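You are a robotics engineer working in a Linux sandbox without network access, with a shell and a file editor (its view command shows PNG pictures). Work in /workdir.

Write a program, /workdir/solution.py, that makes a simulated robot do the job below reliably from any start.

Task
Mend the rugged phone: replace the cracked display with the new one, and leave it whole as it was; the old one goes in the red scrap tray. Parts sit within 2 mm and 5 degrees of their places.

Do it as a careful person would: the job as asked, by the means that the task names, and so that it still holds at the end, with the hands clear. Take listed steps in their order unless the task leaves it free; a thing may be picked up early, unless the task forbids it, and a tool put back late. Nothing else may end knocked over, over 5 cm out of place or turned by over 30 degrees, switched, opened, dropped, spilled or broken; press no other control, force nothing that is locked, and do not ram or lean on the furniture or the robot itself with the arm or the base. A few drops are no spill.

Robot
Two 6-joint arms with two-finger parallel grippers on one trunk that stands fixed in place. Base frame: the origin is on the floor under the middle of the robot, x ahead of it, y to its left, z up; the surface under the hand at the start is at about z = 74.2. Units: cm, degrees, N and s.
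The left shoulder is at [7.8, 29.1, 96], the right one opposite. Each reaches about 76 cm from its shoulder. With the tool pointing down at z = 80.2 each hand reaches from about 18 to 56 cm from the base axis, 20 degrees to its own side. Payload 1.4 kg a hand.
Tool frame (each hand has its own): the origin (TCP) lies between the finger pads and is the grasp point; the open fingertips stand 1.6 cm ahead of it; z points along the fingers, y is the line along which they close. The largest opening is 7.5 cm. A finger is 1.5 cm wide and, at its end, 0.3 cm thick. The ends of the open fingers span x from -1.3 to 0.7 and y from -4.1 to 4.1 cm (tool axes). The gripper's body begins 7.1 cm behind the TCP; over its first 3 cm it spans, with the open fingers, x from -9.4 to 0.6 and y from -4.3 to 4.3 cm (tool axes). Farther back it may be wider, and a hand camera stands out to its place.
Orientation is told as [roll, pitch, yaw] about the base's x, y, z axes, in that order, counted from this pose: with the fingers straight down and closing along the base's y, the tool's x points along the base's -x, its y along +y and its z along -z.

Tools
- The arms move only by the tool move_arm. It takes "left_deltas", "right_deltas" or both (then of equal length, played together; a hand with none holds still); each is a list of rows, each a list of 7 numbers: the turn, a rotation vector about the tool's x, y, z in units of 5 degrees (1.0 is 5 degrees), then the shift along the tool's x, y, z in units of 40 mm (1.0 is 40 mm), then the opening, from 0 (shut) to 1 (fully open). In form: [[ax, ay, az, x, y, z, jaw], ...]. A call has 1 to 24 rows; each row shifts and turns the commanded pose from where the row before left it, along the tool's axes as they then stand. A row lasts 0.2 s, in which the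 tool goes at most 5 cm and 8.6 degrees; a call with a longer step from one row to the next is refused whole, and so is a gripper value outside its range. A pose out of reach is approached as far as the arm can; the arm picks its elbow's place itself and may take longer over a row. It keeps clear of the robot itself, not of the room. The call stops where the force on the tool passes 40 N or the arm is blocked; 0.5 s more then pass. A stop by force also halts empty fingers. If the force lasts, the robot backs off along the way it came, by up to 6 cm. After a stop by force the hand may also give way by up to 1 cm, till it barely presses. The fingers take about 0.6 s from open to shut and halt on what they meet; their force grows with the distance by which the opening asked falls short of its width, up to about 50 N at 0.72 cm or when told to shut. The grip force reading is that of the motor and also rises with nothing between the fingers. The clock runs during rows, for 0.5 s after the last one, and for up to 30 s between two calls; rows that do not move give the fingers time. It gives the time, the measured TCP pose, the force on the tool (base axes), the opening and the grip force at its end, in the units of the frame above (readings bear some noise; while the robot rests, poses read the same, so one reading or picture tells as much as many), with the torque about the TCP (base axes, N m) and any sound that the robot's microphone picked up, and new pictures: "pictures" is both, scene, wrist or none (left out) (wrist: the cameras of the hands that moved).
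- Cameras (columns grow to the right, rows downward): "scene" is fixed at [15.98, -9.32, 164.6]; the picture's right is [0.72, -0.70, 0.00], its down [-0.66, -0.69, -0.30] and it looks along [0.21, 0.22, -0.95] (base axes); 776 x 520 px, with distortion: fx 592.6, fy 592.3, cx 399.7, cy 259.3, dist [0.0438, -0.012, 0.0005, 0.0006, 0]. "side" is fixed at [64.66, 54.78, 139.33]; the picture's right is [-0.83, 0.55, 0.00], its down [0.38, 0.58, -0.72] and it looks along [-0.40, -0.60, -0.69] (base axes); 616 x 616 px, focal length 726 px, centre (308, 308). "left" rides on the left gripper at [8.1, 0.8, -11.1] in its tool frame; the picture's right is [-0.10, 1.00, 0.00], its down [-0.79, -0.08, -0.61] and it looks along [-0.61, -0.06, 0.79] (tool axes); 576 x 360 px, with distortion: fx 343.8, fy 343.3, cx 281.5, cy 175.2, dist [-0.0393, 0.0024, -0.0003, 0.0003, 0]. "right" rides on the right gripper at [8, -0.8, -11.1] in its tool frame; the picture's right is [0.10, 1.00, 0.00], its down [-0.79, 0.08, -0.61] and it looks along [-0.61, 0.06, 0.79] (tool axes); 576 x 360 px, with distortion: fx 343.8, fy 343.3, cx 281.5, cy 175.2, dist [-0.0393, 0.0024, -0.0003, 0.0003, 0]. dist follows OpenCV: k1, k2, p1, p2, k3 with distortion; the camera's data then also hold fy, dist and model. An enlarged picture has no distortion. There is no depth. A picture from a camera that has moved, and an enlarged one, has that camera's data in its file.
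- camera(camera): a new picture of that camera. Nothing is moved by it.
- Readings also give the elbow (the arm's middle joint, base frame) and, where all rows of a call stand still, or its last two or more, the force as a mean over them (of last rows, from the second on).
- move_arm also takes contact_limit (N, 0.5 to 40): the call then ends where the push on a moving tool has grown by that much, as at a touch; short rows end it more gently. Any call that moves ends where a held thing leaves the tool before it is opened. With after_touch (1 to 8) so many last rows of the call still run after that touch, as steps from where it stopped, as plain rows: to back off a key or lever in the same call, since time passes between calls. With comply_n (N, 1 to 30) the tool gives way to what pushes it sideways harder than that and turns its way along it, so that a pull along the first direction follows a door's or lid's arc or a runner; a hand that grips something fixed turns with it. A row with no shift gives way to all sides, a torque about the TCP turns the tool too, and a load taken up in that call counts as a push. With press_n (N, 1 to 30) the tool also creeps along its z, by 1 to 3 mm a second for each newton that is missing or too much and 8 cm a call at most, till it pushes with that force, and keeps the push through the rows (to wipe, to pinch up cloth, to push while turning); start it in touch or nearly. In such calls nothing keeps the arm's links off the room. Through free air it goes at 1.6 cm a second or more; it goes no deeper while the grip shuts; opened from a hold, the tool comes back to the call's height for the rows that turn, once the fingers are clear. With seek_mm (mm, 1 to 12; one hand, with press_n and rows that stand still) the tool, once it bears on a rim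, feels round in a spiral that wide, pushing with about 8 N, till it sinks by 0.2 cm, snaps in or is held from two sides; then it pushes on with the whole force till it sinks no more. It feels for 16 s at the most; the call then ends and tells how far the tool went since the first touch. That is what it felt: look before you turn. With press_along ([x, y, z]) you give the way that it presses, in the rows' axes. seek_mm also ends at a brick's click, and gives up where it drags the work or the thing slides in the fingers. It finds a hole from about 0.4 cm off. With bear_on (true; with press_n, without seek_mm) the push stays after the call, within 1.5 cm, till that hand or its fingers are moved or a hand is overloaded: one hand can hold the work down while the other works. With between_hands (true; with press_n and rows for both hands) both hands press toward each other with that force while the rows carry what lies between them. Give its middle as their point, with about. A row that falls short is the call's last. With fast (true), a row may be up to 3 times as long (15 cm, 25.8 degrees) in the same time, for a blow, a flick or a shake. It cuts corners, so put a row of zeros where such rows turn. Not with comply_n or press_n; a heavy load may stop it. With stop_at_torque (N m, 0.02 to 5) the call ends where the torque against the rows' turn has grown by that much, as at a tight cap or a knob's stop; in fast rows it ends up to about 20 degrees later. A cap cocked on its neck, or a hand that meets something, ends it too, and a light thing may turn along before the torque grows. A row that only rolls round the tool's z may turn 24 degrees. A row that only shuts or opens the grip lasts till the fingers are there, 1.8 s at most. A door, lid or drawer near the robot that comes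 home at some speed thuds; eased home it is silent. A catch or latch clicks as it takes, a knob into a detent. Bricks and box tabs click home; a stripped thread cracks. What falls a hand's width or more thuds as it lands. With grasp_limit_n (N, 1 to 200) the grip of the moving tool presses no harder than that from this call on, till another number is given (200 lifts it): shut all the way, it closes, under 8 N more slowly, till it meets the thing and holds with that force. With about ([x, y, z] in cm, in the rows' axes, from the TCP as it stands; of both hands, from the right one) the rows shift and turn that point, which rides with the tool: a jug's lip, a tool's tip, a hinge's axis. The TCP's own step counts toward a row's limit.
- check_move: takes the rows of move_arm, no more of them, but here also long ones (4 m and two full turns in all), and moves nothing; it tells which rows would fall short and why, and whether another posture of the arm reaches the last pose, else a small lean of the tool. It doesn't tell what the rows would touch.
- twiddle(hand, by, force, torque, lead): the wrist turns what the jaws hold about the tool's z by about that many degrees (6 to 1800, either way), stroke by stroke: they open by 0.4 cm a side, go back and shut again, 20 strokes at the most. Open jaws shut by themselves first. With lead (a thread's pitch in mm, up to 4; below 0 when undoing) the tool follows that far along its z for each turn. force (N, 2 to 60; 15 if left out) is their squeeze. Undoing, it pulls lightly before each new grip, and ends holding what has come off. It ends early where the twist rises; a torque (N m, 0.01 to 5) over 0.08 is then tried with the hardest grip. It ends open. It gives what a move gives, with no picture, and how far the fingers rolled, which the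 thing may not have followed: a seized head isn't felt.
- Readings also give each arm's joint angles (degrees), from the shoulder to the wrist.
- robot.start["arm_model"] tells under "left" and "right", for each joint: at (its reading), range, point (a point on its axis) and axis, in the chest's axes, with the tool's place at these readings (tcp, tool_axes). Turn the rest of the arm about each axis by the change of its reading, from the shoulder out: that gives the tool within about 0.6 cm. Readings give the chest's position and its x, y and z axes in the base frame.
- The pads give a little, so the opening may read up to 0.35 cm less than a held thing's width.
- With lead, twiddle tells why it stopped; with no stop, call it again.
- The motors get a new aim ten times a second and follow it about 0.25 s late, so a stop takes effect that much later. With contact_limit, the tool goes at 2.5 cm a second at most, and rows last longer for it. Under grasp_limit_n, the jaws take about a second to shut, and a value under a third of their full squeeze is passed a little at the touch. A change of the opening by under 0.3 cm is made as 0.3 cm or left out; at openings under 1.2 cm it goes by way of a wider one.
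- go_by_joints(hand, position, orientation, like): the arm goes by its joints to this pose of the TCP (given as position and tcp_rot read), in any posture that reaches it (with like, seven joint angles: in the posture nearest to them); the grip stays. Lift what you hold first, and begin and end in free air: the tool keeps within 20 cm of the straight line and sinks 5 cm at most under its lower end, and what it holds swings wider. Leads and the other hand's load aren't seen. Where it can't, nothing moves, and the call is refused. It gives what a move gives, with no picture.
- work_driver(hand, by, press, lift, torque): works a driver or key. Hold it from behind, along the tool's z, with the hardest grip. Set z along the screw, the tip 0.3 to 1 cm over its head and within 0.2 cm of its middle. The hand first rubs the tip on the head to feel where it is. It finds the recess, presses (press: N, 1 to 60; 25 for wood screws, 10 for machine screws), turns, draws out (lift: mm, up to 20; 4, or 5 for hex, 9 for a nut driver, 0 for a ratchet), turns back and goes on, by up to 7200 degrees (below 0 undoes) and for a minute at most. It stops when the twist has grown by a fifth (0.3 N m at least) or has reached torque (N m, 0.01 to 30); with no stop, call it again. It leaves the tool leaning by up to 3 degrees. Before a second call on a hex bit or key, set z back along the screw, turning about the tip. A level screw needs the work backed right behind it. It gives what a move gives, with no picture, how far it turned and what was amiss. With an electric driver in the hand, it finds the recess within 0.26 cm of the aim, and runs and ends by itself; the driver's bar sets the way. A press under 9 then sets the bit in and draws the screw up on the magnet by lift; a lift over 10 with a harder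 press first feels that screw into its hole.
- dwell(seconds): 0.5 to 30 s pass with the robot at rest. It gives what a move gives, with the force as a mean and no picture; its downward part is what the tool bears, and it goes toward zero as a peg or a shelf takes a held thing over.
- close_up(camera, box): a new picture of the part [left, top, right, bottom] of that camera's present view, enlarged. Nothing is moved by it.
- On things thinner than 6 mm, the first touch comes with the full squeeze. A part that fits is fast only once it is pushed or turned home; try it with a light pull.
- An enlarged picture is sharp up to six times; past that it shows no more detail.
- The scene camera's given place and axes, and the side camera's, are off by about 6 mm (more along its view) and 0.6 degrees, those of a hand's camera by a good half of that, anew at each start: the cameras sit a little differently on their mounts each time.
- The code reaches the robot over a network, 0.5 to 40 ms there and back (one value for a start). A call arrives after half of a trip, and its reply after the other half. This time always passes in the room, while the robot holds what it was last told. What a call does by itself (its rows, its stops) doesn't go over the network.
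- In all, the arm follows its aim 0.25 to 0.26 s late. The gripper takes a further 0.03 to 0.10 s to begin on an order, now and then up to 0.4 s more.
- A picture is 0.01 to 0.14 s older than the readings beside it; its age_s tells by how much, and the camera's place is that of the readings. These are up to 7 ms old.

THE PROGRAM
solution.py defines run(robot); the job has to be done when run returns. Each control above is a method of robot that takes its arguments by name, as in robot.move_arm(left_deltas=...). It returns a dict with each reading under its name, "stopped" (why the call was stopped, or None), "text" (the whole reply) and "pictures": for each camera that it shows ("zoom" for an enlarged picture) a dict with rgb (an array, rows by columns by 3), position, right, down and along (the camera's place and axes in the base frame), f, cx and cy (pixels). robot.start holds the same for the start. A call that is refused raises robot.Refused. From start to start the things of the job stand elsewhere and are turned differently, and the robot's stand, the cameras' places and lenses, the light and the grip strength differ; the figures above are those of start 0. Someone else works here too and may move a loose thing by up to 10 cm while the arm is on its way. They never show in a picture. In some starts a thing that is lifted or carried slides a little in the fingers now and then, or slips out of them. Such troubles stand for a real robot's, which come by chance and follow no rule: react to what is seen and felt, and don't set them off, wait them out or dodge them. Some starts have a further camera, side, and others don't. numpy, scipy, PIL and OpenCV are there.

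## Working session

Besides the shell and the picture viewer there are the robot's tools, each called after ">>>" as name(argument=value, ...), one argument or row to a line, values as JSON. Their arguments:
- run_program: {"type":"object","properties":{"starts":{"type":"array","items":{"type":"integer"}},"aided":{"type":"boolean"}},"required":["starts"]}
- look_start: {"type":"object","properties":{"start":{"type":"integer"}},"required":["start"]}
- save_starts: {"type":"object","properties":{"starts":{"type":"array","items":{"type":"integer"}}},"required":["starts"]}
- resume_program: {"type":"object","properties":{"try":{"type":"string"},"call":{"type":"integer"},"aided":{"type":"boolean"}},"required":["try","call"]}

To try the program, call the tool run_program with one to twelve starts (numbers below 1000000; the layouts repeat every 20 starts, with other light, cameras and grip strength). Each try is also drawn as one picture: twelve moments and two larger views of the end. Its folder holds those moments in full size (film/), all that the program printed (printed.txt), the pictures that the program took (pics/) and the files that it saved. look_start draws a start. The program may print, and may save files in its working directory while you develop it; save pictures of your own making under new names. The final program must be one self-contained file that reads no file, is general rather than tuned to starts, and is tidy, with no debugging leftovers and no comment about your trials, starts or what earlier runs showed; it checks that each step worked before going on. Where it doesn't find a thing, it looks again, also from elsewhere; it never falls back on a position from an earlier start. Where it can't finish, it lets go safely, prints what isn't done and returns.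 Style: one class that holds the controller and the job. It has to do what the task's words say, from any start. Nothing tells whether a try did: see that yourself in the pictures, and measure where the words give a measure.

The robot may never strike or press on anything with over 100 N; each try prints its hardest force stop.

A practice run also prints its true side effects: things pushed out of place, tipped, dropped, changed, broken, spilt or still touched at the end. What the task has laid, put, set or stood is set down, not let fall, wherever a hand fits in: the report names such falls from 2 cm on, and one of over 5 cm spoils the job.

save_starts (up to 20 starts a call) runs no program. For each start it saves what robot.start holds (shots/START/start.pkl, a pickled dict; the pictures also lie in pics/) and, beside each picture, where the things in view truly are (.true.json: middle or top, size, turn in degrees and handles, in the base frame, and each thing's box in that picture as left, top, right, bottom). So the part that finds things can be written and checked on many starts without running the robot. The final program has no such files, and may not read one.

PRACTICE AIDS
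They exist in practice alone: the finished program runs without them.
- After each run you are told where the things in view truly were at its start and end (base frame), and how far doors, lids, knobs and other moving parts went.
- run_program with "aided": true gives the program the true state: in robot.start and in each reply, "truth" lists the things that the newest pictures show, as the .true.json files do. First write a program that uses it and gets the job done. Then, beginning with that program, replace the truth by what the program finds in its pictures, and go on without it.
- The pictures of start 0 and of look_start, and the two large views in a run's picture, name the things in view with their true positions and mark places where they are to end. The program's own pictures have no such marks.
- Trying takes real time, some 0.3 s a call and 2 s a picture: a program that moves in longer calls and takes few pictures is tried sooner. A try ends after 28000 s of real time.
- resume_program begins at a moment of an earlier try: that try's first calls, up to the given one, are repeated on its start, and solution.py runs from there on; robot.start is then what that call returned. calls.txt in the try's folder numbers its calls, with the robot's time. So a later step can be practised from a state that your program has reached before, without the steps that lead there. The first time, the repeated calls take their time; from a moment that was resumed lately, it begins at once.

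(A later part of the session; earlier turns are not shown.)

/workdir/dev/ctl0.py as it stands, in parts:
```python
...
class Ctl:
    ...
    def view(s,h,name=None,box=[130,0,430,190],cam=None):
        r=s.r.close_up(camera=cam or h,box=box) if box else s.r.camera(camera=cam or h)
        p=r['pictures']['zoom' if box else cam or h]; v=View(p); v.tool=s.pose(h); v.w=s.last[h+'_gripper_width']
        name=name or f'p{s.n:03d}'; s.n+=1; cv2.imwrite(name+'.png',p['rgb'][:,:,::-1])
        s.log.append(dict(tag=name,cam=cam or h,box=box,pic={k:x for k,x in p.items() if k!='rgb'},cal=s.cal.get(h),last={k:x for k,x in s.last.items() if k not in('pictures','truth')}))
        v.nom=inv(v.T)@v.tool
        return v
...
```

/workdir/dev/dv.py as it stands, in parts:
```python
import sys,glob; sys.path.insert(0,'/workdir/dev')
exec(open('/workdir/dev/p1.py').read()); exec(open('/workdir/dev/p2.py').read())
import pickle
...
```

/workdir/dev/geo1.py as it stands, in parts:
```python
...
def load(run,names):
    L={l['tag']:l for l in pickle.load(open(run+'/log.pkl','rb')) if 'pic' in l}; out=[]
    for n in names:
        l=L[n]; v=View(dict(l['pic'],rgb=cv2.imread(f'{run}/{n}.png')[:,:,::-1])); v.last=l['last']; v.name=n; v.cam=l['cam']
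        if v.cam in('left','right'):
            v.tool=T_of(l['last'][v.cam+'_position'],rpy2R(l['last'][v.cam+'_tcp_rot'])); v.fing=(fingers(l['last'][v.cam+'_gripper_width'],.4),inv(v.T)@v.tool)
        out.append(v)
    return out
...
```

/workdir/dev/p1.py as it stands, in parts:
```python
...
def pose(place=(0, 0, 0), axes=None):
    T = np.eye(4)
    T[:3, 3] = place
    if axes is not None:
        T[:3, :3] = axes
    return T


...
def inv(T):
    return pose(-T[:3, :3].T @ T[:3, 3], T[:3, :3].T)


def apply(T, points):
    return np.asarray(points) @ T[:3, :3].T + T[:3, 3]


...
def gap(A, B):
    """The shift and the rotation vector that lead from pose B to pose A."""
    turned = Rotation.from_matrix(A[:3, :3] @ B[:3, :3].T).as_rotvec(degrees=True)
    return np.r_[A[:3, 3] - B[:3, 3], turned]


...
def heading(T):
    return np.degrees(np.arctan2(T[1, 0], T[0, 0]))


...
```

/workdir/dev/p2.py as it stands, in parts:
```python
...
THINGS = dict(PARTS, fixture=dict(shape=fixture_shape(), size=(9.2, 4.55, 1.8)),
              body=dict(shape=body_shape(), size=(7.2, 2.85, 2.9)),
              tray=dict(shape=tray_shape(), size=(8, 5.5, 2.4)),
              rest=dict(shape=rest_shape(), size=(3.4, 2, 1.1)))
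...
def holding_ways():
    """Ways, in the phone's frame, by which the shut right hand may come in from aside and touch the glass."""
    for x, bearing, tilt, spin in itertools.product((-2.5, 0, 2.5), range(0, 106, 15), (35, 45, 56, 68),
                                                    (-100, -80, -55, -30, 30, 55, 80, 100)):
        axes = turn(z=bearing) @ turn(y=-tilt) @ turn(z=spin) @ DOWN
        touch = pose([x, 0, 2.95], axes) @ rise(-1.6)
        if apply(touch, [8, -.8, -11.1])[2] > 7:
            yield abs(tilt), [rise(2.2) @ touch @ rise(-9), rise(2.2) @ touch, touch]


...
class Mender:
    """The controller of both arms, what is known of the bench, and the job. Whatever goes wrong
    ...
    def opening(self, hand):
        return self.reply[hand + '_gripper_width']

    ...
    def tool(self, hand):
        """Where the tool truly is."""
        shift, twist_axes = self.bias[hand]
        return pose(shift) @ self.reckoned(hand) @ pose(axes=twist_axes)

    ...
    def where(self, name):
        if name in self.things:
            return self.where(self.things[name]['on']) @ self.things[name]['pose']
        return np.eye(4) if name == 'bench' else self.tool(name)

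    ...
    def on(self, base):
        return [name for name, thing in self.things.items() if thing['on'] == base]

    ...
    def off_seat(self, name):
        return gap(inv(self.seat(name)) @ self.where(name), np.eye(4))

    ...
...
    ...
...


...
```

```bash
        start = self.tool(hand)
        way = [start] + between(start, goal, step, 2 * step)
        swept = np.array([apply(T, points) for T in way])
        heights = np.array([T[2, 3] for T in way])
        needed = heights + (self.ground(swept, step / 2 + .6) + room - swept[..., 2]).max(1)
        way = [rise(max(0, up)) @ T for up, T in zip(maximum_filter1d(needed, 3) - heights, way)]
        if way[0][2, 3] > start[2, 3] + .3:
            self.glide(hand, way[0], step=1.)
        self.glide(hand, *way[1:], step=1.2 * step)
        if way[-1][2, 3] > goal[2, 3] + .3:
            self.glide(hand, goal, step=1.)

    def go_home(self, hand):
        if np.linalg.norm(gap(HOME[hand], self.tool(hand))[:3]) > 3:
            self.travel(hand, HOME[hand])

    def slant(self, hand):
        """How the tool moves when the shoulder alone lifts it by 1 cm."""
        column = jacobian(self.arm[hand], self.joints(hand))[:, 1]
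        return column / column[2]

    def gauge(self, hand, tolerance):
        """The matrix that weighs a pose's error by these six tolerances. What is off sideways
        counts as it would be once the shoulder had put the height right."""
        matrix = np.eye(6)
        matrix[:, 2] = -self.slant(hand)
        matrix[2, 2] = 1
        return matrix / np.array(tolerance)[:, None]

    def within(self, hand, goal, tolerance):
        return np.abs(self.gauge(hand, tolerance) @ gap(goal, self.tool(hand))).max() < 1

    def nudge(self, hand, goal, tolerance):
        """One small move toward a true pose, by those joints that do more good than their jitter does harm."""
        q, gauge = self.joints(hand), self.gauge(hand, tolerance)
        J = jacobian(self.arm[hand], q)
        effect, error = gauge @ J, gauge @ gap(goal, self.tool(hand))
        jitter = np.c_[np.linalg.solve(J, .04 * np.eye(6)), .09 * np.eye(6)]
        options = []
        for moved in list(itertools.product((False, True), repeat=6))[1:]:
            change, moved = np.zeros(6), np.array(moved)
            change[moved] = np.linalg.lstsq(effect[:, moved], error, rcond=None)[0]
            cost = ((error - effect @ change) ** 2).sum() + ((effect[:, moved] @ jitter[moved]) ** 2).sum()
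            options.append((cost, change))
        change = min(options, key=lambda option: option[0])[1]
        change = .85 * change + (BACKLASH * np.sign(change) - self.play[hand]) * (change != 0)
        self.command(hand, [self.leading(hand, q + change, change)] * 2)
        made = (self.joints(hand) - q) * np.sign(change)
        short = np.where(made < .4 * np.abs(change), .3, np.clip(np.abs(change) - made, -.4, .3))
        known = self.friction[hand]
        known[(change < 0).astype(int), range(6)] += .2 * short * (change != 0)
        known[:] = np.clip(known, np.multiply(FRICTION, .6), np.multiply(FRICTION, 1.6))

    def settle(self, hand, goal, tolerance, tries=12):
        """Nudge the tool until it is within these six tolerances of a true pose."""
        for _ in range(tries):
            if self.within(hand, goal, tolerance):
                return
            self.nudge(hand, goal, tolerance)

    def lower(self, hand, height):
        """Sink to this height by the shoulder alone, so that the jitter of the other joints plays no part."""
        q = self.joints(hand)
        change = np.zeros(6)
        change[1] = (height - self.tool(hand)[2, 3]) / jacobian(self.arm[hand], q)[2, 1]
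        count = int(abs(change[1]) / .3) + 1
        self.command(hand, [self.leading(hand, q + change * (i + 1) / count, change) for i in range(count)])

    def relax(self, hand):
        self.command(hand, [self.leading(hand, self.joints(hand), np.zeros(6))])

    def grip(self, hand, opening, force=25):
        if opening == 0 or abs(opening / 7.5 - self.jaw[hand]) > .01:
            self.jaw[hand] = opening / 7.5
            self.command(hand, [self.aim[hand]] * 3, grasp_limit_n=force)

    # ------------------------------------------------------------ planning

    def bend(self, hand, T):
        """The elbow's bend with the tool at T; 0 if that is out of reach or too near the trunk."""
        camera = apply(T, [8.1, 0, -11.1])
        q = posture(self.arm[hand], self.as_read(hand, T))
        return 0 if q is None or T[0, 3] < 20 or camera[0] < 20.5 and camera[2] < 86.5 else q[2]

    def can_go(self, hand, *goals):
        rows = self.rows(hand, [self.as_read(hand, T) for T in goals])
        return 'would fall short' not in self.robot.check_move(**{hand + '_deltas': rows})['text']

    def best_grasp(self, hand, name, *places):
        """The grasp of least lean that leaves the elbow well bent with the part at all these places, or None."""
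        grasps = [grasp_pose(name, lean) for lean in range(0, 31, 5)]
        bends = np.array([min(self.bend(hand, T @ grasp) for T in places) for grasp in grasps])
        return grasps[np.argmax(np.minimum(bends, 58) - 1.5 * np.arange(7))] if bends.max() > 0 else None

    def rooms(self, half, near):
        """Poses on the mat with bare mat that far around them, the nearest first."""
        points = np.dstack([GRID, np.full(GRID.shape[:2], BENCH)])
        bare = self.free & (self.ground(points, .8) == BENCH)
        fits = cv2.erode(bare.astype(np.uint8), np.ones((2 * np.array(half) / CELL).astype(int) | 1))[::5, ::5] > 0
        places = points[::5, ::5][fits]
        places = places[places[:, 0] + half[0] < self.where('fixture')[0, 3] + 10]
        order = np.argsort(np.linalg.norm(places[:, :2] - near, axis=1))
        return [flat(*place, heading(self.where('fixture'))) for place in places[order]]

    def find_room(self, hand, half, near, usable):
        """The nearest room that is usable; looks over more of the mat while there is none."""
        for _ in itertools.chain([None], self.vantages(hand, near)):
            for T in self.rooms(half, near):
                if usable(T):
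                    return T
        raise RuntimeError('there is no room on the mat')

    def plan_pull(self, name):
        """A grasp on a snap fit and a way in for the holding hand that leave the hands the most room."""
        body, part = self.where('body'), self.where(name)
        grasps = [grasp_pose(name, lean, along) for lean in range(0, 31, 5) for along in ((6, -6) if name == 'bezel' else (0,))]
        grasps = [(grasp, min(self.bend('left', part @ grasp), 55),
                   extents(part @ grasp, hand_pieces('left', 2 * PARTS[name]['size'][1]))) for grasp in grasps]
        pulled = extents(part, [np.r_[piece, piece + [0, 0, .7]] for piece in pieces_of(name)])
        others = [extents(self.where(other), [corners(span(size[0]), span(size[1]), (0, size[2]))])
                  for other, size in ((other, THINGS[other]['size']) for other in self.things)]
        others.append(extents(body, [corners(span(40), span(60), (-1, 0)), corners((12, 40), span(60), (0, 2))]))
        pieces, plans = hand_pieces('right', 0), []
        for tilt, way in holding_ways():
            way = [body @ T for T in way]
            holder = [extents(T, pieces) for T in way]
            room = min(clearance(holder[2][6:], np.concatenate(others)) - .3, clearance(holder[2], pulled) + .8)
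            if room < .7 or any(posture(self.arm['right'], self.as_read('right', T)) is None for T in way):
                continue
            for grasp, bend, worker in grasps:
                if bend:
                    apart = min(clearance(extent, worker) - spare for extent, spare in zip(holder, (1.2, 0, 0)))
                    lever = abs(apply(way[2], [0, 0, 1.6])[0] - (part @ grasp)[0, 3])
                    plans.append((min(apart, 2.8) + .5 * min(room, 2) - .06 * lever - .01 * tilt + .03 * bend, grasp, way))
        for _, grasp, way in sorted(plans, key=lambda plan: -plan[0])[:40]:
            if self.can_go('right', *way):
                return grasp, way
        raise RuntimeError(f'there is no way to hold the phone down beside the {name}')

    # ------------------------------------------------------------ looking

    def picture(self, camera, box=None):
        if box:
            view = make_view(self.robot.close_up(camera=camera, box=box)['pictures']['zoom'])
        else:
            view = make_view(self.robot.camera(camera=camera)['pictures'][camera])
        if camera in HOME:
            self.in_camera.setdefault(camera, inv(view['pose']) @ self.reading(camera))
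        return dict(view, camera=camera)

    def scene(self, view):
        """All known things as a scene whose root is a picture's camera."""
        scene, camera = {name: dict(thing) for name, thing in self.things.items()}, view['camera']
        for hand in HOME:
            scene[hand] = dict(on='bench', pose=self.tool(hand), shape=hand_shape(hand, self.opening(hand), .6))
        if camera not in HOME:
            return dict(scene, bench=dict(on='camera', pose=inv(view['pose'])))
        scene[camera] = dict(on='camera', pose=self.in_camera[camera], shape=hand_shape(camera, self.opening(camera), .15))
        return dict(scene, slack=dict(on=camera, pose=np.eye(4)), bench=dict(on='slack', pose=inv(self.tool(camera))))

    def match(self, view, names, spreads, search=0, least=.55):
        """Track these things in a picture; if enough of their edges match, keep the result and say so."""
        scene, hand = self.scene(view), view['camera']
        counts, shares = np.array(list(track(view, scene, names, spreads, search).values())).T
        if counts.sum() < 20 or counts @ shares < least * counts.sum():
            return False
        if 'slack' in spreads:
            truly, read = inv(scene['slack']['pose'] @ scene['bench']['pose']), self.reckoned(hand)
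            self.bias[hand] = (truly[:3, 3] - read[:3, 3], read[:3, :3].T @ truly[:3, :3])
        for name in set(spreads) & set(self.things):
            self.things[name]['pose'] = scene[name]['pose']
        return True

    def match_phone(self, view, search=0, loose=None):
        """Correct a hand's bias by the phone; the left hand also follows the body's play in the fixture."""
        spreads = dict(slack=[1, 1, 1, 3, 3, 3] if search else [.2, .2, .2, .7, .7, .7])
        if view['camera'] == 'left':
            spreads['body'] = [.02, .02, 1e-3, 1e-2, 1e-2, .15]
        if loose:
            spreads[loose] = [.1, .1, .05, .5, .5, 1]
        found = self.match(view, ['fixture', 'body'] + self.on('body'), spreads, search)
        play = np.array([.1, .1, 0, 0, 0, .8])
        self.things['body']['pose'] = twist(np.clip(gap(self.things['body']['pose'], np.eye(4)), -play, play))
        return found

    def see_phone(self, hand, box, search=0, loose=None):
        view = self.picture(hand, box)
        if not (self.match_phone(view, search, loose) or self.match_phone(view, search + 60, loose)):
            raise RuntimeError(f'the phone does not look as expected to the {hand} hand')
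        return view

    def see(self, hand, name, search=0):
        """Correct a thing's pose by a close picture; says whether it is there."""
        box = THINGS[name].get('view', LONG_VIEW)
        if self.things[name]['on'] == 'body':
            view = self.see_phone(hand, box, search, None if name in self.snapped else name)
            return self.match(view, [name], {name: np.full(6, 1e-3)}, least=.4)
        tilt = .3 if THINGS[name]['size'][0] < 1 else 1.
        spread = [1, 1, .5, tilt, tilt, 5] if search else [.2, .2, .15, tilt / 2, tilt / 2, 1.5]
        return self.match(self.picture(hand, box), [name], {name: spread}, search)

    def map_mat(self, view):
        """Note where a picture shows bare mat. The arms may hide it from the scene camera."""
        tone, clear = overhead(view, self.scene(view), BENCH)
        mat = cv2.medianBlur((resemblance(tone, MAT) > .4).astype(np.uint8), 7) > 0
        self.free = np.where(clear & (mat | (view['camera'] in HOME)), mat, self.free)

    def vantages(self, hand, near):
        """Wide pictures of the bench from one place after another, beginning with those best for this point."""
        side = 1 if hand == 'left' else -1
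        places = [(x, side * y) for x in (26, 37) for y in (-3, 11, 26, 38)]
        places.sort(key=lambda place: np.hypot(place[0] + 5 - near[0], place[1] - near[1]))
        for place in [None] + places:
            if place is None:
                for each in HOME:
                    self.go_home(each)
            else:
                self.travel(hand, pose([*place, 92], DOWN))
            view = self.picture(hand if place else 'scene')
            self.map_mat(view)
            yield view

    def seek(self, hand, name, heights=(0,)):
        """Search the bench for a thing whose foot may be at any of these heights, with what it carries."""
        near = self.where(name)[:2, 3]
        names = [name] + self.on(name) + [part for base in self.on(name) for part in self.on(base)]
        length, width, height = THINGS[name]['size']
        template = from_above({**{each: self.things[each] for each in names}, name: dict(self.things[name], pose=np.eye(4))},
                              np.hypot(length, width) + 1.5)
        for view in self.vantages(hand, near):
            rest = {key: node for key, node in self.scene(view).items() if key not in names}
            for x, y, yaw, _ in best_places(template, *overhead(view, rest, BENCH + heights[0] + .8 * height)):
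                self.put(name, 'bench', flat(x, y, BENCH + heights[0], yaw))
                if self.confirm(view, names):
                    return
            self.put(name, 'bench', flat(*near, BENCH + heights[0], 0))
        raise RuntimeError(f'the {name} is nowhere to be seen')

    def confirm(self, view, names):
        """Check a thing's supposed place in an enlarged picture, and refine it."""
        name, guess = names[0], self.where(names[0])
        length, width, height = THINGS[name]['size']
        uv = pixels(view, apply(placed(self.scene(view), name), corners(span(length + 2), span(width + 2), (0, height))))
        half = np.minimum(np.array([1.6, 1]) * (np.ptp(uv, axis=0) / [3.2, 2]).max(), view['size'] / 2)
        middle = np.clip(uv.mean(0), half, view['size'] - half)
        view = self.picture(view['camera'], [int(v) for v in (*middle - half, *middle + half)])
        if not self.match(view, names, {name: [1, 1, 1, 2, 2, 8]}, 30):
            return False
        eye, T = inv(placed(self.scene(view), 'bench'))[:3, 3], self.where(name)
        self.put(name, 'bench', flat(*eye + (T[:3, 3] - eye) * (guess[2, 3] - eye[2]) / (T[2, 3] - eye[2]), heading(T)))
        return True

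    def calibrate(self, hand):
        """Find the fingers in the hand's own camera, over bare mat."""
        def above(T):
            return T @ pose([-3, 0, 4.6], DOWN)

        near = self.where('fixture')[:2, 3] + [-8 + 4 * self.attempt, 12 if hand == 'left' else -11]
        self.travel(hand, above(self.find_room(hand, (3, 4.5), near, lambda T: self.bend(hand, above(T)))))
        self.grip(hand, 5.3)
        view = self.picture(hand, CLOSE_VIEW)
        scene = {hand: dict(on='camera', pose=inv(view['pose']) @ self.reading(hand))}
        priors = {hand: (scene[hand]['pose'], np.array([.5, .5, .5, .3, .3, .3]))}
        points, tangents = finger_outline(self.opening(hand))
        for reach in (45, 12, 7, 4, 3):
            S = project_edges(view, scene[hand]['pose'], points, tangents)
            S.update(name=np.full(len(points), hand), a=np.full(len(points), FINGER), b=np.full(len(points), MAT))
            if reach > 12:
                seen, quality = S['uv'] + find_shift(view, S, reach), np.ones(len(points))
            else:
                seen, quality = find_edges(view, S, reach)
            miss = adjust(view, scene, priors, S, seen, quality, min(8, max(1, reach / 3)))
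        if ((quality > .4) & (np.abs(miss) < 1.3)).mean() < .75:
            raise RuntimeError(f'the {hand} fingers do not show clearly')
        self.in_camera[hand] = scene[hand]['pose']

    # ------------------------------------------------------------ taking and laying down

    def holds(self, hand, name):
        return -.5 < self.opening(hand) - 2 * PARTS[name]['size'][1] < .15

    def grasp(self, hand, name, grasp):
        """Bring the open fingers down beside a part, steering by its picture, and shut them on it."""
        def over(height):
            return rise(height) @ self.where(name) @ grasp

        part = PARTS[name]
        self.grip(hand, part['opening'])
        self.travel(hand, over(part['size'][2] + 2))
        self.expect(hand, name, 70)
        self.glide(hand, over(part['size'][2] + .6), step=.7)
        self.expect(hand, name, 20)
        self.settle(hand, over(part['size'][2] + .3), ROUGH, 4)
        self.glide(hand, over(.03), step=.3)
        for extra in (0, .08, .16):
            self.settle(hand, over(extra), [.12, .15, .06, 1, 1, 1.5], 6)
            self.expect(hand, name)
            self.settle(hand, over(extra), [.25, .3, .08, 2, 2, 3], 4)
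            self.relax(hand)
            self.grip(hand, 0)
            if self.holds(hand, name):
                x, _, z, roll, pitch, _ = gap(grasp @ inv(self.tool(hand)) @ self.where(name), np.eye(4))
                self.put(name, hand, self.tool(hand) @ inv(grasp) @ twist(np.array([x, 0, z, roll, pitch, 0])))
                return
            self.grip(hand, part['opening'])
        raise RuntimeError(f'the fingers did not get hold of the {name}')

    def expect(self, hand, name, search=0):
        """Make sure that a thing is about where it was; if not, search for it and have the step begin anew."""
        if not self.see(hand, name, search):
            if self.things[name]['on'] == 'bench':
                self.seek(hand, name, (self.where(name)[2, 3] - BENCH,))
            raise RuntimeError(f'the {name} was not where it had been')

    def take(self, hand, name, destination):
        """Pick up a loose part with a grasp that also suits its destination."""
        if self.things[name]['on'] != hand:
            grasp = self.best_grasp(hand, name, self.where(name), destination)
            if grasp is None:
                raise RuntimeError(f'the {name} is out of reach')
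            self.grasp(hand, name, grasp)
            self.lift(hand, 1.3, .4)

    def lay(self, hand, name, T):
        """Set the held part down at T, let go and see that it lies there."""
        goal = T @ inv(self.things[name]['pose'])
        self.travel(hand, rise(1.2) @ goal)
        self.glide(hand, rise(-.7) @ goal, step=.3)
        self.relax(hand)
        self.put(name, 'bench', flat(*self.where(name)[:2, 3], T[2, 3], heading(self.where(name))))
        self.grip(hand, PARTS[name]['opening'])
        self.lift(hand, PARTS[name]['size'][2] + 2)
        self.expect(hand, name, 50)

    def park(self, name):
        """Lay the part in the left hand on free mat, where the hand that needs it next can take it."""
        def usable(T):
            if name == 'cracked display':
                fetched = T[1, 3] < 12 and self.best_grasp('right', name, T, self.where('tray')) is not None
            else:
                fetched = self.bend('left', T @ fitting) > 45
            return fetched and self.bend('left', T @ held) > 42 and self.can_go('left', rise(5) @ T @ held, T @ held)

        part, phone, held = PARTS[name], self.where('fixture')[:2, 3], inv(self.things[name]['pose'])
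        fitting = self.best_grasp('left', name, self.seat(name))
        half = (max(part['size'][0], 1.3) + 1, part['opening'] / 2 + 1.6)
        near = phone + ([-4, -11] if name == 'cracked display' else [part['seat'][0, 3] / 2, 11])
        for _ in range(4):
            T = self.find_room('left', half, near, usable)
            self.travel('left', rise(3) @ T @ held)
            self.map_mat(self.picture('left'))
            if any(np.allclose(T, room) for room in self.rooms(np.subtract(half, .6), near)):
                return self.lay('left', name, T)
        raise RuntimeError(f'there is no room for the {name}')

    # ------------------------------------------------------------ snap fits

    def hold_down(self, way):
        """Press the phone into its fixture with the tips of the shut right hand."""
        back, over, touch = way
        self.grip('right', 0)
        self.way_out = [back]
        self.glide('right', back, step=3)
        self.see_phone('right', LONG_VIEW, 90)
        self.way_out = [over, back]
        self.glide('right', over, step=1.5)
        self.see_phone('right', LONG_VIEW, 40)
        self.settle('right', over, [.25, .25, .4, 2, 2, 2], 4)
        self.glide('right', rise(-1.) @ touch, step=.5)
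        q, pointing = self.joints('right'), touch[:2, 2] / np.linalg.norm(touch[:2, 2])
        self.command('right', [pushing(self.arm['right'], q, np.r_[.2 * pointing, -1] * force)
                               for force in range(3, 19, 3)])

    def stop_holding(self):
        if self.way_out:
            self.relax('right')
            self.glide('right', *self.way_out, step=1.2)
            self.way_out = []
            self.glide('right', HOME['right'], step=3)

    def pull_off(self, name):
        """Pull a snap fit off the phone, which the other hand holds down."""
        self.go_home('right')
        grasp, way = self.plan_pull(name)
        self.heard = ''
        self.grasp('left', name, grasp)
        self.hold_down(way)
        start = self.tool('left')
        for height in (.7, 1.2, 1.8, 2.5, 3.5):
            self.glide('left', rise(height) @ start, step=.25)
            if 'pop' in self.heard or self.tool('left')[2, 3] > start[2, 3] + .6:
                break
        self.snapped.discard(name)
        self.stop_holding()
        self.lift('left', 1.5, .4)
        self.see_phone('left', LONG_VIEW, 30)

    def press(self, name, most):
        """Push down harder and harder until the part snaps in."""
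        q = self.joints('left')
        for force in range(8, most + 1, 4):
            if 'snap' not in self.heard:
                self.command('left', [pushing(self.arm['left'], q, [0, 0, -force])] * 2)
        self.command('left', [self.leading('left', q, np.zeros(6))])
        if 'snap' in self.heard:
            self.snapped.add(name)

    def press_home(self, name):
        """Press on a snap fit that lies on its seat, with a fingertip on either side of its middle."""
        def over(height):
            return rise(height) @ self.seat(name) @ touch

        part = PARTS[name]
        grasp = self.best_grasp('left', name, self.seat(name) @ pose([-part['along'], 0, 0]))
        touch = pose([-part['along'], 0, part['size'][2] - part['tips']]) @ grasp
        self.grip('left', 5.)
        self.travel('left', over(1.8))
        self.see_phone('left', LONG_VIEW, 40)
        self.glide('left', over(.7), step=.5)
        self.settle('left', stepped(over(.1), self.slant('left') * .5), [.2, .07, .2, 1, 1, 1])
        self.lower('left', over(-.1)[2, 3])
        self.press(name, 32)
        self.lift('left', 2)

    # ------------------------------------------------------------ fitting

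    def measure_hold(self, name):
        """See how the part sits in the left hand."""
        view = self.picture('left', PARTS[name]['view'])
        if not (self.match(view, [name], {name: [.1, .05, .05, 1, .5, .5]}, 15, .6)
                or self.match(view, [name], {name: [.5, .1, .5, 2, 8, 1]}, 45)):
            raise RuntimeError(f'the {name} does not show clearly in the hand')

    def align(self, name, shift):
        """Bring the held part to where lowering it by the shoulder will take it into its seat, shifted
        so. Gives the tool's height for the seated part."""
        def over(height):
            entering = rise(entry - .1) @ self.seat(name) @ pose([*shift, 0]) @ inv(self.things[name]['pose'])
            return stepped(entering, self.slant('left') * (height - entry + .1))

        entry, box = PARTS[name]['entry'], PARTS[name]['view']
        self.glide('left', over(entry + .4), step=.5)
        for _ in range(5):
            self.settle('left', over(entry + .3), FINE)
            self.see_phone('left', box)
            if self.within('left', over(entry + .3), 1.4 * FINE):
                break
        return over(0)[2, 3]

    def fit(self, name):
        """Lower the held part into its seat; where it rides on something, try a little aside."""
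        part = PARTS[name]
        self.travel('left', rise(part['entry'] + 1.2) @ self.seat(name) @ inv(self.things[name]['pose']))
        self.see_phone('left', part['view'], 50)
        if name.endswith('bumper'):
            return self.hook_on(name)
        for shift in ((0, 0), (.08, 0), (-.08, 0), (0, .07), (0, -.07), (.16, 0), (-.16, 0)):
            seated = self.align(name, shift)
            self.lower('left', seated)
            self.lower('left', seated - .25)
            if self.off_seat(name)[2] < (.35 if name == 'bezel' else .1):
                return
        raise RuntimeError(f'the {name} does not go into its seat')

    def hook_on(self, name):
        """Lower a bumper just beyond the phone's end, draw it against that end and press it on."""
        end = np.sign(PARTS[name]['seat'][0, 3])
        self.grip('left', 0, 50)
        self.lower('left', self.align(name, (.15 * end, 0)) + .6)
        for height in (.35, -.1):
            self.glide('left', self.seat(name) @ pose([-.2 * end, 0, height]) @ inv(self.things[name]['pose']), step=.2)
        self.press(name, 28)

    def check_seat(self, name):
        found = self.see('left', name, 30)
        off = np.abs(self.off_seat(name)[[0, 1, 2, 5]])
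        if not found or (off > np.array(PARTS[name]['play']) * (1 + self.attempt / 5)).any():
            raise RuntimeError(f'the {name} does not sit in its seat')

    # ------------------------------------------------------------ the job's steps

    def find_phone(self):
        self.put('fixture', 'bench', flat(42, 8, BENCH, 0))
        self.put('body', 'fixture', self.where('fixture'))
        for name in list(PARTS)[:-1]:
            self.put(name, 'body', self.seat(name))
        self.seek('left', 'fixture')

    def find_others(self):
        phone = self.where('fixture')
        self.put('tray', 'bench', phone @ pose([0, -20, 0]))
        self.seek('right', 'tray')
        self.put('new display', 'bench', phone @ pose([0, 15, 0]))
        self.seek('left', 'new display', (1.1,))
        self.put('rest', 'bench', rise(-1.1) @ self.where('new display'))

    def get_ready(self, hand):
        self.calibrate(hand)
        if hand == 'left':
            self.travel(hand, self.where('body') @ pose([-3, 0, 10], DOWN))
            self.see_phone(hand, LONG_VIEW, 120)
        else:
            self.go_home(hand)

    def remove(self, name):
        """Take a part off the phone and lay it on the mat."""
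        if self.things[name]['on'] == 'body' and name in self.snapped:
            self.pull_off(name)
        elif self.things[name]['on'] == 'bench' and self.where(name)[2, 3] < BENCH + .6:
            return self.check_lies(name)
        self.take('left', name, self.where(name))
        self.park(name)

    def check_lies(self, name):
        self.travel('left', rise(3) @ self.where(name) @ grasp_pose(name, 0))
        self.expect('left', name, 70)

    def scrap(self, name):
        """Lay the old display in the tray with the right hand."""
        def in_tray():
            return self.where('tray') @ rise(.4)

        self.go_home('left')
        self.take('right', name, in_tray())
        self.travel('right', rise(4) @ in_tray() @ inv(self.things[name]['pose']))
        self.expect('right', 'tray', 70)
        self.lay('right', name, in_tray())
        self.go_home('right')

    def mount(self, name):
        """Put a part on the phone."""
        if self.things[name]['on'] != 'bench':
            self.remove(name)
        self.take('left', name, self.seat(name))
        self.measure_hold(name)
        self.heard = ''
        self.fit(name)
        self.relax('left')
        self.put(name, 'body', self.where(name))
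        self.grip('left', PARTS[name]['opening'])
        self.lift('left', 2)
        self.see('left', name, 20)
        if name in SNAP_FITS and name not in self.snapped:
            self.press_home(name)
        if name in self.snapped:
            self.put(name, 'body', self.seat(name))
        elif name in SNAP_FITS:
            raise RuntimeError(f'the {name} did not snap in')
        self.check_seat(name)

    def recover(self):
        """After a trouble: note what was lost from the fingers, and get the hands into free air."""
        self.stop_holding()
        for hand in HOME:
            self.relax(hand)
            for name in self.on(hand):
                if name in self.snapped:
                    self.put(name, 'body', self.seat(name))
                    self.grip(hand, PARTS[name]['opening'])
                elif not self.holds(hand, name):
                    T = self.where(name)
                    self.put(name, 'bench', flat(*T[:2, 3], self.ground(T[None, :3, 3], 0)[0], heading(T)))
            if self.tool(hand)[2, 3] < BENCH + 7:
                self.lift(hand, 2)

    def persist(self, step, *arguments):
        """Do a step, trying again after troubles; says whether it got done."""
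        for self.attempt in range(6):
            try:
                if self.attempt:
                    self.recover()
                step(*arguments)
                return True
            except (RuntimeError, self.robot.Refused) as trouble:
                print(f'Trouble: {trouble}.')
        return False

    def withdraw(self):
        """Lay down whatever is held, and clear the hands away."""
        self.recover()
        for name in self.on('left'):
            self.park(name)
        for hand in HOME:
            self.go_home(hand)

    def steps(self):
        steps = [('find the phone', self.find_phone), ('find the tray and the new display', self.find_others)]
        steps += [(f'set up the {hand} camera', self.get_ready, hand) for hand in ('right', 'left')]
        steps += [(f'take off the {name}', self.remove, name) for name in list(PARTS)[:-1]]
        steps += [('lay the cracked display in the tray', self.scrap, 'cracked display')]
        return steps + [(f'fit the {name}', self.mount, name) for name in list(PARTS)[::-1] if name != 'cracked display']

    def mend(self):
        steps = self.steps()
        while steps and self.persist(*steps[0][1:]):
            steps.pop(0)
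        self.persist(self.withdraw)
        print('Not done: ' + ', '.join(step[0] for step in steps) + '.' if steps else 'The phone is mended.')


def run(robot):
    Mender(robot).mend()
E
cat > /tmp/t4.py <<'E'
import sys; sys.path.insert(0,'/workdir/dev')
from dv import *
import time
class R:
    start=pickle.load(open('/workdir/shots/15/start.pkl','rb'))
    def check_move(s,**k): return dict(text='ok')
for L in [(38,9.5),(43,-.5),(48,4.5),(38,14.5),(43,4.5),(43,9.5),(48,14.5),(43,19.5),(38,4.5)]:
    m=Mender(R()); m.put('fixture','bench',flat(*L,BENCH,0)); m.put('body','fixture',m.where('fixture')); m.put('tray','bench',flat(L[0],L[1]-22.5,BENCH,0))
    for n in list(PARTS)[:-1]: m.put(n,'body',m.seat(n))
    for n in('grey bumper','orange bumper','bezel'):
        t0=time.time(); G,way=m.plan_pull(n); Tw=m.where(n)@G; W=extents(Tw,hand_pieces('left',2*PARTS[n]['size'][1]))
        H=inv(m.where('body'))@way[2]; z=H[:3,2]; az=np.degrees(np.arctan2(z[1],z[0])); tilt=np.degrees(np.arccos(-z[2])); sp=heading(pose(axes=(turn(z=az)@turn(y=-tilt)).T@H[:3,:3]@DOWN))
        pulled = extents(m.where(n), [np.r_[piece, piece + [0, 0, .7]] for piece in pieces_of(n)]); hp=hand_pieces('right',0)
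        print(L,n[:4],f'lean {np.degrees(np.arcsin(G[0,2])):.0f} along {G[0,3]:.0f} bend {m.bend("left",Tw):.0f} | tip {apply(H,[0,0,1.6])[0]:.1f} az {az:.0f} tilt {tilt:.0f} spin {sp:.0f} | apart',np.array([clearance(extents(T,hp),W) for T in way]).round(1),f'part {clearance(extents(way[2],hp),pulled):.1f} low {min(apply(H,p)[:,2].min() for p in hp[6:]):.1f}',posture(m.arm['right'],way[2]).round(),round(time.time()-t0,1))
        m.put(n,'bench',flat(L[0],L[1]+14,BENCH,0))
E
python3 /tmp/t4.py
```

```text
(38, 9.5) grey lean 15 along -0 bend 123 | tip 2.5 az 105 tilt 45 spin -100 | apart [3.  2.6 2.5] part 7.7 low 4.9 [33. 63. 67. 32. 48. 35.] 2.2
(38, 9.5) oran lean 0 along 0 bend 67 | tip -0.0 az 45 tilt 56 spin -80 | apart [6.9 3.  3.1] part 5.0 low 4.2 [ 47.  43. 128. -47.  91.  81.] 2.8
(38, 9.5) beze lean 0 along 6 bend 70 | tip -2.5 az 45 tilt 45 spin -80 | apart [6.  2.1 3.3] part -0.1 low 5.9 [ 49.  37. 125. -26.  93.  83.] 2.1
(43, -0.5) grey lean 25 along -0 bend 102 | tip 2.5 az 105 tilt 35 spin -80 | apart [4.3 3.1 3. ] part 7.6 low 7.0 [25. 65. 56. 52. 56.  2.] 2.0
(43, -0.5) oran lean 20 along -0 bend 56 | tip -2.5 az 75 tilt 68 spin 80 | apart [7.7 2.7 4.3] part 7.6 low 2.2 [  29.   48.  142.  -70.   48. -101.] 2.1
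(43, -0.5) beze lean 30 along -6 bend 105 | tip 2.5 az 105 tilt 35 spin -80 | apart [4.6 3.2 3.3] part 0.3 low 7.0 [25. 65. 56. 52. 56.  2.] 1.7
(48, 4.5) grey lean 30 along -0 bend 108 | tip 2.5 az 90 tilt 56 spin -80 | apart [4.7 3.2 3.6] part 7.5 low 4.2 [22. 68. 62. 20. 40. 26.] 2.0
(48, 4.5) oran lean 30 along -0 bend 70 | tip -2.5 az 45 tilt 56 spin -100 | apart [4.2 2.2 2.7] part 7.5 low 3.0 [ 33.  47. 123. -45.  80.  93.] 2.0
(48, 4.5) beze lean 25 along -6 bend 101 | tip 2.5 az 90 tilt 35 spin -100 | apart [2.2 1.4 0.9] part 0.0 low 6.4 [26. 73. 42. 48. 59. 40.] 1.7
(38, 14.5) grey lean 15 along -0 bend 131 | tip 2.5 az 105 tilt 45 spin -100 | apart [3.  2.6 2.5] part 7.7 low 4.9 [38. 70. 53. 36. 49. 41.] 2.3
(38, 14.5) oran lean 0 along 0 bend 76 | tip -0.0 az 45 tilt 56 spin -80 | apart [6.9 3.  3.1] part 5.0 low 4.2 [ 52.  47. 118. -40.  95.  84.] 3.0
(38, 14.5) beze lean 0 along 6 bend 78 | tip -2.5 az 45 tilt 45 spin -80 | apart [6.  2.1 3.3] part -0.1 low 5.9 [ 54.  42. 114. -20.  96.  86.] 2.1
(43, 4.5) grey lean 25 along -0 bend 113 | tip 2.5 az 105 tilt 45 spin -80 | apart [4.8 3.2 3.5] part 7.6 low 5.9 [27. 70. 50. 48. 46.  6.] 2.1
(43, 4.5) oran lean 15 along -0 bend 62 | tip -0.0 az 45 tilt 56 spin -100 | apart [4.5 3.  3.5] part 5.0 low 3.0 [ 35.  45. 128. -49.  82.  94.] 2.4
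(43, 4.5) beze lean 30 along -6 bend 117 | tip 2.5 az 105 tilt 35 spin -55 | apart [4.4 1.7 2.1] part 0.2 low 7.1 [ 31.  69.  46.  54.  57. -15.] 2.0
(43, 9.5) grey lean 25 along -0 bend 123 | tip 2.5 az 105 tilt 56 spin -80 | apart [5.8 3.6 4.3] part 7.6 low 4.2 [29. 76. 44. 40. 36. 14.] 2.3
(43, 9.5) oran lean 10 along -0 bend 64 | tip -2.5 az 60 tilt 56 spin -100 | apart [6.4 3.  3.5] part 6.4 low 3.0 [ 38.  48. 120. -42.  72.  87.] 2.7
(43, 9.5) beze lean 0 along 6 bend 42 | tip -2.5 az 45 tilt 45 spin -80 | apart [6.  2.1 3.3] part -0.1 low 5.9 [ 44.  41. 115. -21.  89.  79.] 2.1
(48, 14.5) grey lean 30 along -0 bend 125 | tip 2.5 az 90 tilt 56 spin -80 | apart [4.7 3.2 3.6] part 7.5 low 4.2 [31. 82. 35. 25. 45. 38.] 2.2
(48, 14.5) oran lean 15 along -0 bend 60 | tip -0.0 az 45 tilt 56 spin -100 | apart [4.5 3.  3.5] part 5.0 low 3.0 [ 42.  56.  99. -31.  87.  98.] 2.4
(48, 14.5) beze lean 20 along 6 bend 74 | tip 0.0 az 30 tilt 45 spin -80 | apart [2.  1.1 0.9] part -0.1 low 5.9 [ 46.  54.  89.  -6. 101.  91.] 1.9
(43, 19.5) grey lean 30 along -0 bend 142 | tip 2.5 az 90 tilt 56 spin -80 | apart [4.7 3.2 3.6] part 7.5 low 4.2 [38. 75. 50. 12. 50. 45.] 2.3
(43, 19.5) oran lean 0 along 0 bend 59 | tip -0.0 az 45 tilt 56 spin -80 | apart [6.9 3.  3.1] part 5.0 low 4.2 [ 51.  55.  96. -28.  95.  83.] 2.6
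(43, 19.5) beze lean 0 along 6 bend 63 | tip -2.5 az 45 tilt 45 spin -80 | apart [6.  2.1 3.3] part -0.1 low 5.9 [53. 52. 91. -9. 95. 85.] 1.9
(38, 4.5) grey lean 15 along -0 bend 114 | tip 2.5 az 105 tilt 45 spin -100 | apart [3.  2.6 2.5] part 7.7 low 4.9 [28. 59. 76. 32. 47. 28.] 2.0
(38, 4.5) oran lean 0 along 0 bend 54 | tip -0.0 az 45 tilt 56 spin -80 | apart [6.9 3.  3.1] part 5.0 low 4.2 [ 40.  40. 137. -53.  86.  77.] 2.6
(38, 4.5) beze lean 0 along 6 bend 57 | tip -2.5 az 45 tilt 45 spin -80 | apart [6.  2.1 3.3] part -0.1 low 5.9 [ 44.  32. 134. -32.  89.  79.] 1.9
```

```bash
cd /workdir; python3 - <<'E'
s=open('dev/p2.py').read()
s=s.replace("""itertools.product((-2.5, 0, 2.5), range(0, 106, 15), (35, 45, 56, 68),
                                                    (-100, -80, -55, -30, 30, 55, 80, 100)):""","""itertools.product((-2.7, 0, 2.7), range(15, 106, 10), (27, 35, 45, 56, 66),
                                                    (-110, -95, -80, -65, -45, 45, 65, 80)):""").replace("pose([x, 0, 2.95], axes)","pose([x, .6, 2.95], axes)").replace("yield abs(tilt)","yield tilt")
open('dev/p2.py','w').write(s)
E
python3 /tmp/t4.py | grep -v oran | cut -c1-150
cat > dev/harness.py <<'E'

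# ---- development harness
import pickle, os, time as _time, traceback
np.set_printoptions(precision=2,suppress=True,linewidth=170)
class Proxy:
    def __init__(s,robot,n0=0): s._r=robot; s.n=n0; s.start=robot.start; s.Refused=robot.Refused; s.log=[]; s.pic=None
    def __getattr__(s,k):
        f=getattr(s._r,k)
        def g(**kw):
            s.n+=1; r=f(**kw)
            if k in('camera','close_up'):
                p=r['pictures']['zoom' if k=='close_up' else kw['camera']]; cv2.imwrite(f'v{s.n:04d}.png',p['rgb'][:,:,::-1]); s.pic=(s.n,kw['camera'],{a:b for a,b in p.items() if a!='rgb'})
            elif k!='check_move':
                s.log.append(dict(n=s.n,kw=kw,rep={a:b for a,b in r.items() if a not in('pictures','truth','text')}))
                if 'heard' in r['text']: note('HEARD',r['text'].split('heard:')[1].strip()[:60])
                if r['stopped']: note('STOPPED',r['stopped'])
                if 'out of reach' in r['text']: note('REACH',r['text'].split('out of reach')[1][20:170])
            elif 'would fall short' in r['text']: note('CHECK',r['text'][:200].replace('\n',' '))
            return r
        return g
_track=track; TRACKS=[]; PROXY=[]; LOG=open('dev.txt','w')
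def note(*a): print(f'[{PROXY[0].n}]',*a,file=LOG,flush=True)
def strip(scene): return {k:dict(on=v['on'],pose=v['pose'],w=None) for k,v in scene.items()}
def sh(r): return ' '.join(f"{k.split()[0][:4]}:{v[0]}/{v[1]:.2f}" for k,v in r.items() if v[0])
def track(view,scene,names,spreads,search=0):
    before=strip(scene); r=_track(view,scene,names,spreads,search); m=PROXY[1]
    TRACKS.append(dict(pic=PROXY[0].pic,before=before,after=strip(scene),names=names,spreads=spreads,search=search,r=r,w={h:m.opening(h) for h in m.arm}))
    note('   see',view['camera'][0],sh(r),*[f"{k[:5]}{gap(inv(before[k]['pose'])@scene[k]['pose'],np.eye(4))}" for k in spreads if k!='body' and spreads[k][0]>.01]); return r
def snapshot(m):
    pickle.dump({k:v for k,v in m.__dict__.items() if k not in('robot','reply','arm')},open(f'state{m.robot.n:04d}.pkl','wb'))
def wrap(name,after=None):
    f=getattr(Mender,name)
    def g(m,*a,**k):
        n=m.robot.n
        try: r=f(m,*a,**k)
        except RuntimeError as e:
            if not hasattr(e,'told'): note('TROUBLE in',name,e); e.told=1
            raise
        if after:
            s=after(m,r,*a)
            if s: note(' ',name,s)
        return r
    setattr(Mender,name,g)
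def xyh(T): return np.array([*T[:3,3],heading(T)])
wrap('grasp',lambda m,r,h,n,G:f"{n} w={m.opening(h)} lean {np.degrees(np.arcsin(G[0,2])):.0f} held {gap(G@m.things[n]['pose'],np.eye(4))}")
wrap('grip',lambda m,r,h,o,*a:f'w={m.opening(h)}' if o==0 else '')
wrap('lay',lambda m,r,h,n,T:f'{n} {xyh(T)} -> {xyh(m.where(n))}')
wrap('seek',lambda m,r,h,n,*a:f'{n} {xyh(m.where(n))}')
wrap('calibrate',lambda m,r,h:f'{h} {m.in_camera[h][:3,3]}')
wrap('hold_down',lambda m,r,w:f"tip {apply(inv(m.where('body'))@m.tool('right'),[0,0,1.6])} want {apply(inv(m.where('body'))@w[2],[0,0,1.6])} F {m.reply['right_ft_force']}")
wrap('lower',lambda m,r,h,z:' '.join(f'{n} {m.off_seat(n)}' for n in m.on(h)))
wrap('align',lambda m,r,n,s:f'{n} {s}')
wrap('press',lambda m,r,n,f:f"{n} {m.heard.strip()} {m.off_seat(n)}")
wrap('check_seat',lambda m,r,n:f'{n} {m.off_seat(n)}')
wrap('measure_hold',lambda m,r,n:f"{n} {gap(m.things[n]['pose'],np.eye(4))[:3]}")
for _n in('command','glide','see_phone','expect','find_room','plan_pull','fit','park','take','mount','remove'): wrap(_n)
_persist=Mender.persist
def persist(m,step,*a):
    snapshot(m); note('=====',step.__name__ if step.__name__!='g' else '',*a,f't={m.reply["time_s"]:.0f}'); n=m.robot.n
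    if STOP and STOP(step,a,m): raise SystemExit
    r=_persist(m,step,*a); print(n,*a,'ok' if r else 'FAILED',m.attempt or '',end='; '); return r
Mender.persist=persist; STOP=None
def begin(robot,state=None,n0=0):
    if state: n0=int(state[-8:-4])
    p=Proxy(robot,n0); m=Mender(p); PROXY[:]=[p,m]
    if state:
        m.__dict__.update(pickle.load(open('/workdir/runs/'+state,'rb')))
        for k,t in m.things.items(): t['shape']=THINGS[k]['shape']
    return m
def finish(m): pickle.dump(dict(calls=m.robot.log,tracks=TRACKS),open('log.pkl','wb'))
def run(robot,state=None,first=None):
    m=begin(robot,state)
    if first:
        steps=m.steps(); i=[k for k,s in enumerate(steps) if first in s[0]][0]; m.steps=lambda:steps[i:]
    try: m.mend()
    except SystemExit: pass
    finally: finish(m); print('calls',m.robot.n,'t',m.reply['time_s'])
E
cat dev/p1.py dev/p2.py dev/harness.py > solution.py; python3 -m pyflakes solution.py 2>&1 | head; python3 -c "import ast;ast.parse(open('solution.py').read())"
```

```text
(38, 9.5) grey lean 15 along -0 bend 123 | tip 2.7 az 105 tilt 56 spin -95 | apart [3.9 2.9 3.3] part 7.9 low 3.6 [32. 65. 70. 22. 37. 33.] 4.4
(38, 9.5) beze lean 0 along 6 bend 70 | tip -2.7 az 15 tilt 45 spin 80 | apart [5.6 2.  3.4] part -0.1 low 5.9 [ 68.  48.  98.   4. 125. -36.] 4.6
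(43, -0.5) grey lean 30 along -0 bend 107 | tip 2.7 az 105 tilt 27 spin -65 | apart [5.  2.9 2.8] part 7.6 low 7.8 [ 29.  66.  50.  57.  64. -10.] 4.0
(43, -0.5) beze lean 30 along -6 bend 105 | tip 2.7 az 105 tilt 35 spin -80 | apart [4.8 3.  3. ] part 0.2 low 7.0 [25. 66. 54. 53. 56.  2.] 4.1
(48, 4.5) grey lean 25 along -0 bend 103 | tip 2.7 az 95 tilt 56 spin -80 | apart [4.4 2.9 3.3] part 7.8 low 4.2 [23. 75. 47. 34. 38. 19.] 4.3
(48, 4.5) beze lean 30 along -6 bend 107 | tip 2.7 az 85 tilt 35 spin -65 | apart [2.6 1.9 1.4] part 0.5 low 7.0 [28. 71. 43. 45. 61. 14.] 4.0
(38, 14.5) grey lean 15 along -0 bend 131 | tip 2.7 az 105 tilt 56 spin -95 | apart [3.9 2.9 3.3] part 7.9 low 3.6 [36. 71. 59. 22. 39. 40.] 4.9
(38, 14.5) beze lean 0 along 6 bend 78 | tip -2.7 az 15 tilt 45 spin 80 | apart [5.6 2.  3.4] part -0.1 low 5.9 [ 71.  56.  80.  14. 126. -34.] 5.0
(43, 4.5) grey lean 25 along -0 bend 113 | tip 2.7 az 105 tilt 45 spin -80 | apart [5.  3.4 3.7] part 7.8 low 5.9 [27. 72. 47. 49. 46.  7.] 4.4
(43, 4.5) beze lean 30 along -6 bend 117 | tip 2.7 az 105 tilt 45 spin -80 | apart [5.3 3.7 4. ] part -0.1 low 5.9 [27. 72. 47. 49. 46.  7.] 4.4
(43, 9.5) grey lean 30 along -0 bend 128 | tip 2.7 az 95 tilt 35 spin -65 | apart [4.2 2.9 2.7] part 7.5 low 7.0 [35. 72. 41. 48. 60. 11.] 4.5
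(43, 9.5) beze lean 30 along -6 bend 126 | tip 2.7 az 95 tilt 45 spin -80 | apart [4.  3.1 3.1] part 0.0 low 5.9 [32. 68. 56. 32. 51. 26.] 4.6
(48, 14.5) grey lean 30 along -0 bend 125 | tip -0.0 az 95 tilt 66 spin -95 | apart [5.  2.7 4. ] part 5.2 low 1.8 [31. 80. 50.  5. 35. 55.] 4.3
(48, 14.5) beze lean 20 along 6 bend 74 | tip -2.7 az 45 tilt 35 spin -95 | apart [1.9 0.6 0.7] part 0.1 low 6.7 [45. 54. 82.  9. 90. 95.] 3.9
(43, 19.5) grey lean 30 along -0 bend 142 | tip -0.0 az 95 tilt 66 spin -95 | apart [5.  2.7 4. ] part 5.2 low 1.8 [38. 76. 61. -7. 40. 63.] 4.5
(43, 19.5) beze lean 0 along 6 bend 63 | tip -2.7 az 15 tilt 45 spin 80 | apart [5.6 2.  3.4] part -0.1 low 5.9 [ 67.  73.  47.  29. 124. -37.] 4.4
(38, 4.5) grey lean 15 along -0 bend 114 | tip 2.7 az 105 tilt 56 spin -95 | apart [3.9 2.9 3.3] part 7.9 low 3.6 [27. 61. 77. 25. 36. 25.] 4.1
(38, 4.5) beze lean 0 along 6 bend 57 | tip -2.7 az 15 tilt 45 spin 80 | apart [5.6 2.  3.4] part -0.1 low 5.9 [ 66.  41. 113.  -6. 123. -39.] 4.4
python3.13: No module named pyflakes
```

>>> run_program(
  starts=[15],
)

```text
start 15: the program ran to its end; ended at 164 s after 111 calls; force stops 0; side effects: none; picture: runs/033_start15/film.png
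truly, at the start (base frame, cm): rugged phone body middle [38.0, 4.5, 76.3], turned -90.0 degrees; new display middle [38.8, 16.9, 75.5], turned -63.0 degrees; phone bezel middle [38.0, 4.5, 77.0], turned -90.0 degrees; orange bumper middle [44.6, 4.5, 77.1], turned -90.0 degrees; grey bumper middle [31.4, 4.5, 77.1], turned -90.0 degrees; cracked display middle [38.0, 4.5, 76.8], turned -90.0 degrees; scrap top [38.0, -18.0, 74.6], turned -90.0 degrees; red scrap tray middle [38.0, -18.0, 75.4], turned -90.0 degrees; purple cloth middle [36.8, -43.2, 75.5], its own corners [[40.0, -36.5, 74.2], [33.7, -41.9, 74.1], [31.2, -53.6, 74.1], [47.6, -42.1, 74.1]], 25% lying open; screen rest middle [38.8, 16.9, 74.7], turned -66.0 degrees; leaflet middle [69.7, 0.6, 87.5], turned -88.0 degrees
truly, at the end (base frame, cm): rugged phone body middle [38.0, 4.5, 76.3], turned -90.0 degrees; new display middle [38.8, 16.9, 75.5], turned -63.0 degrees; phone bezel middle [38.0, 4.5, 77.0], turned -90.0 degrees; orange bumper middle [44.7, 4.5, 77.3], turned -90.0 degrees; grey bumper middle [31.9, 24.2, 74.9], turned -91.0 degrees; cracked display middle [38.1, 4.6, 76.8], turned -90.0 degrees; scrap top [38.0, -18.0, 74.6], turned -90.0 degrees; purple cloth middle [36.8, -43.2, 75.5], its own corners [[40.0, -36.5, 74.2], [33.7, -41.9, 74.1], [31.2, -53.6, 74.1], [47.6, -42.1, 74.1]], 25% lying open; red scrap tray middle [38.0, -18.0, 75.4], turned -90.0 degrees; screen rest middle [38.8, 16.9, 74.7], turned -66.0 degrees
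0 ok ; 4 ok ; 8 right ok ; 13 left ok ; 18 grey bumper ok ; Trouble: stopped in row 6 (right hand): the arm was blocked (hand on something outside); the commanded pose is now the measured one.
Trouble: the orange bumper was not where it had been.
Trouble: the orange bumper was not where it had been.
Trouble: the orange bumper was not where it had been.
Trouble: the orange bumper was not where it had been.
Trouble: the orange bumper was not where it had been.
54 orange bumper FAILED 5; 108 ok ; Not done: take off the orange bumper, take off the bezel, take off the near bracket, take off the far bracket, take off the cracked display, lay the cracked display in the tray, fit the new display, fit the far bracket, fit the near bracket, fit the bezel, fit the orange bumper, fit the grey bumper.
calls 111 t 163.9
```

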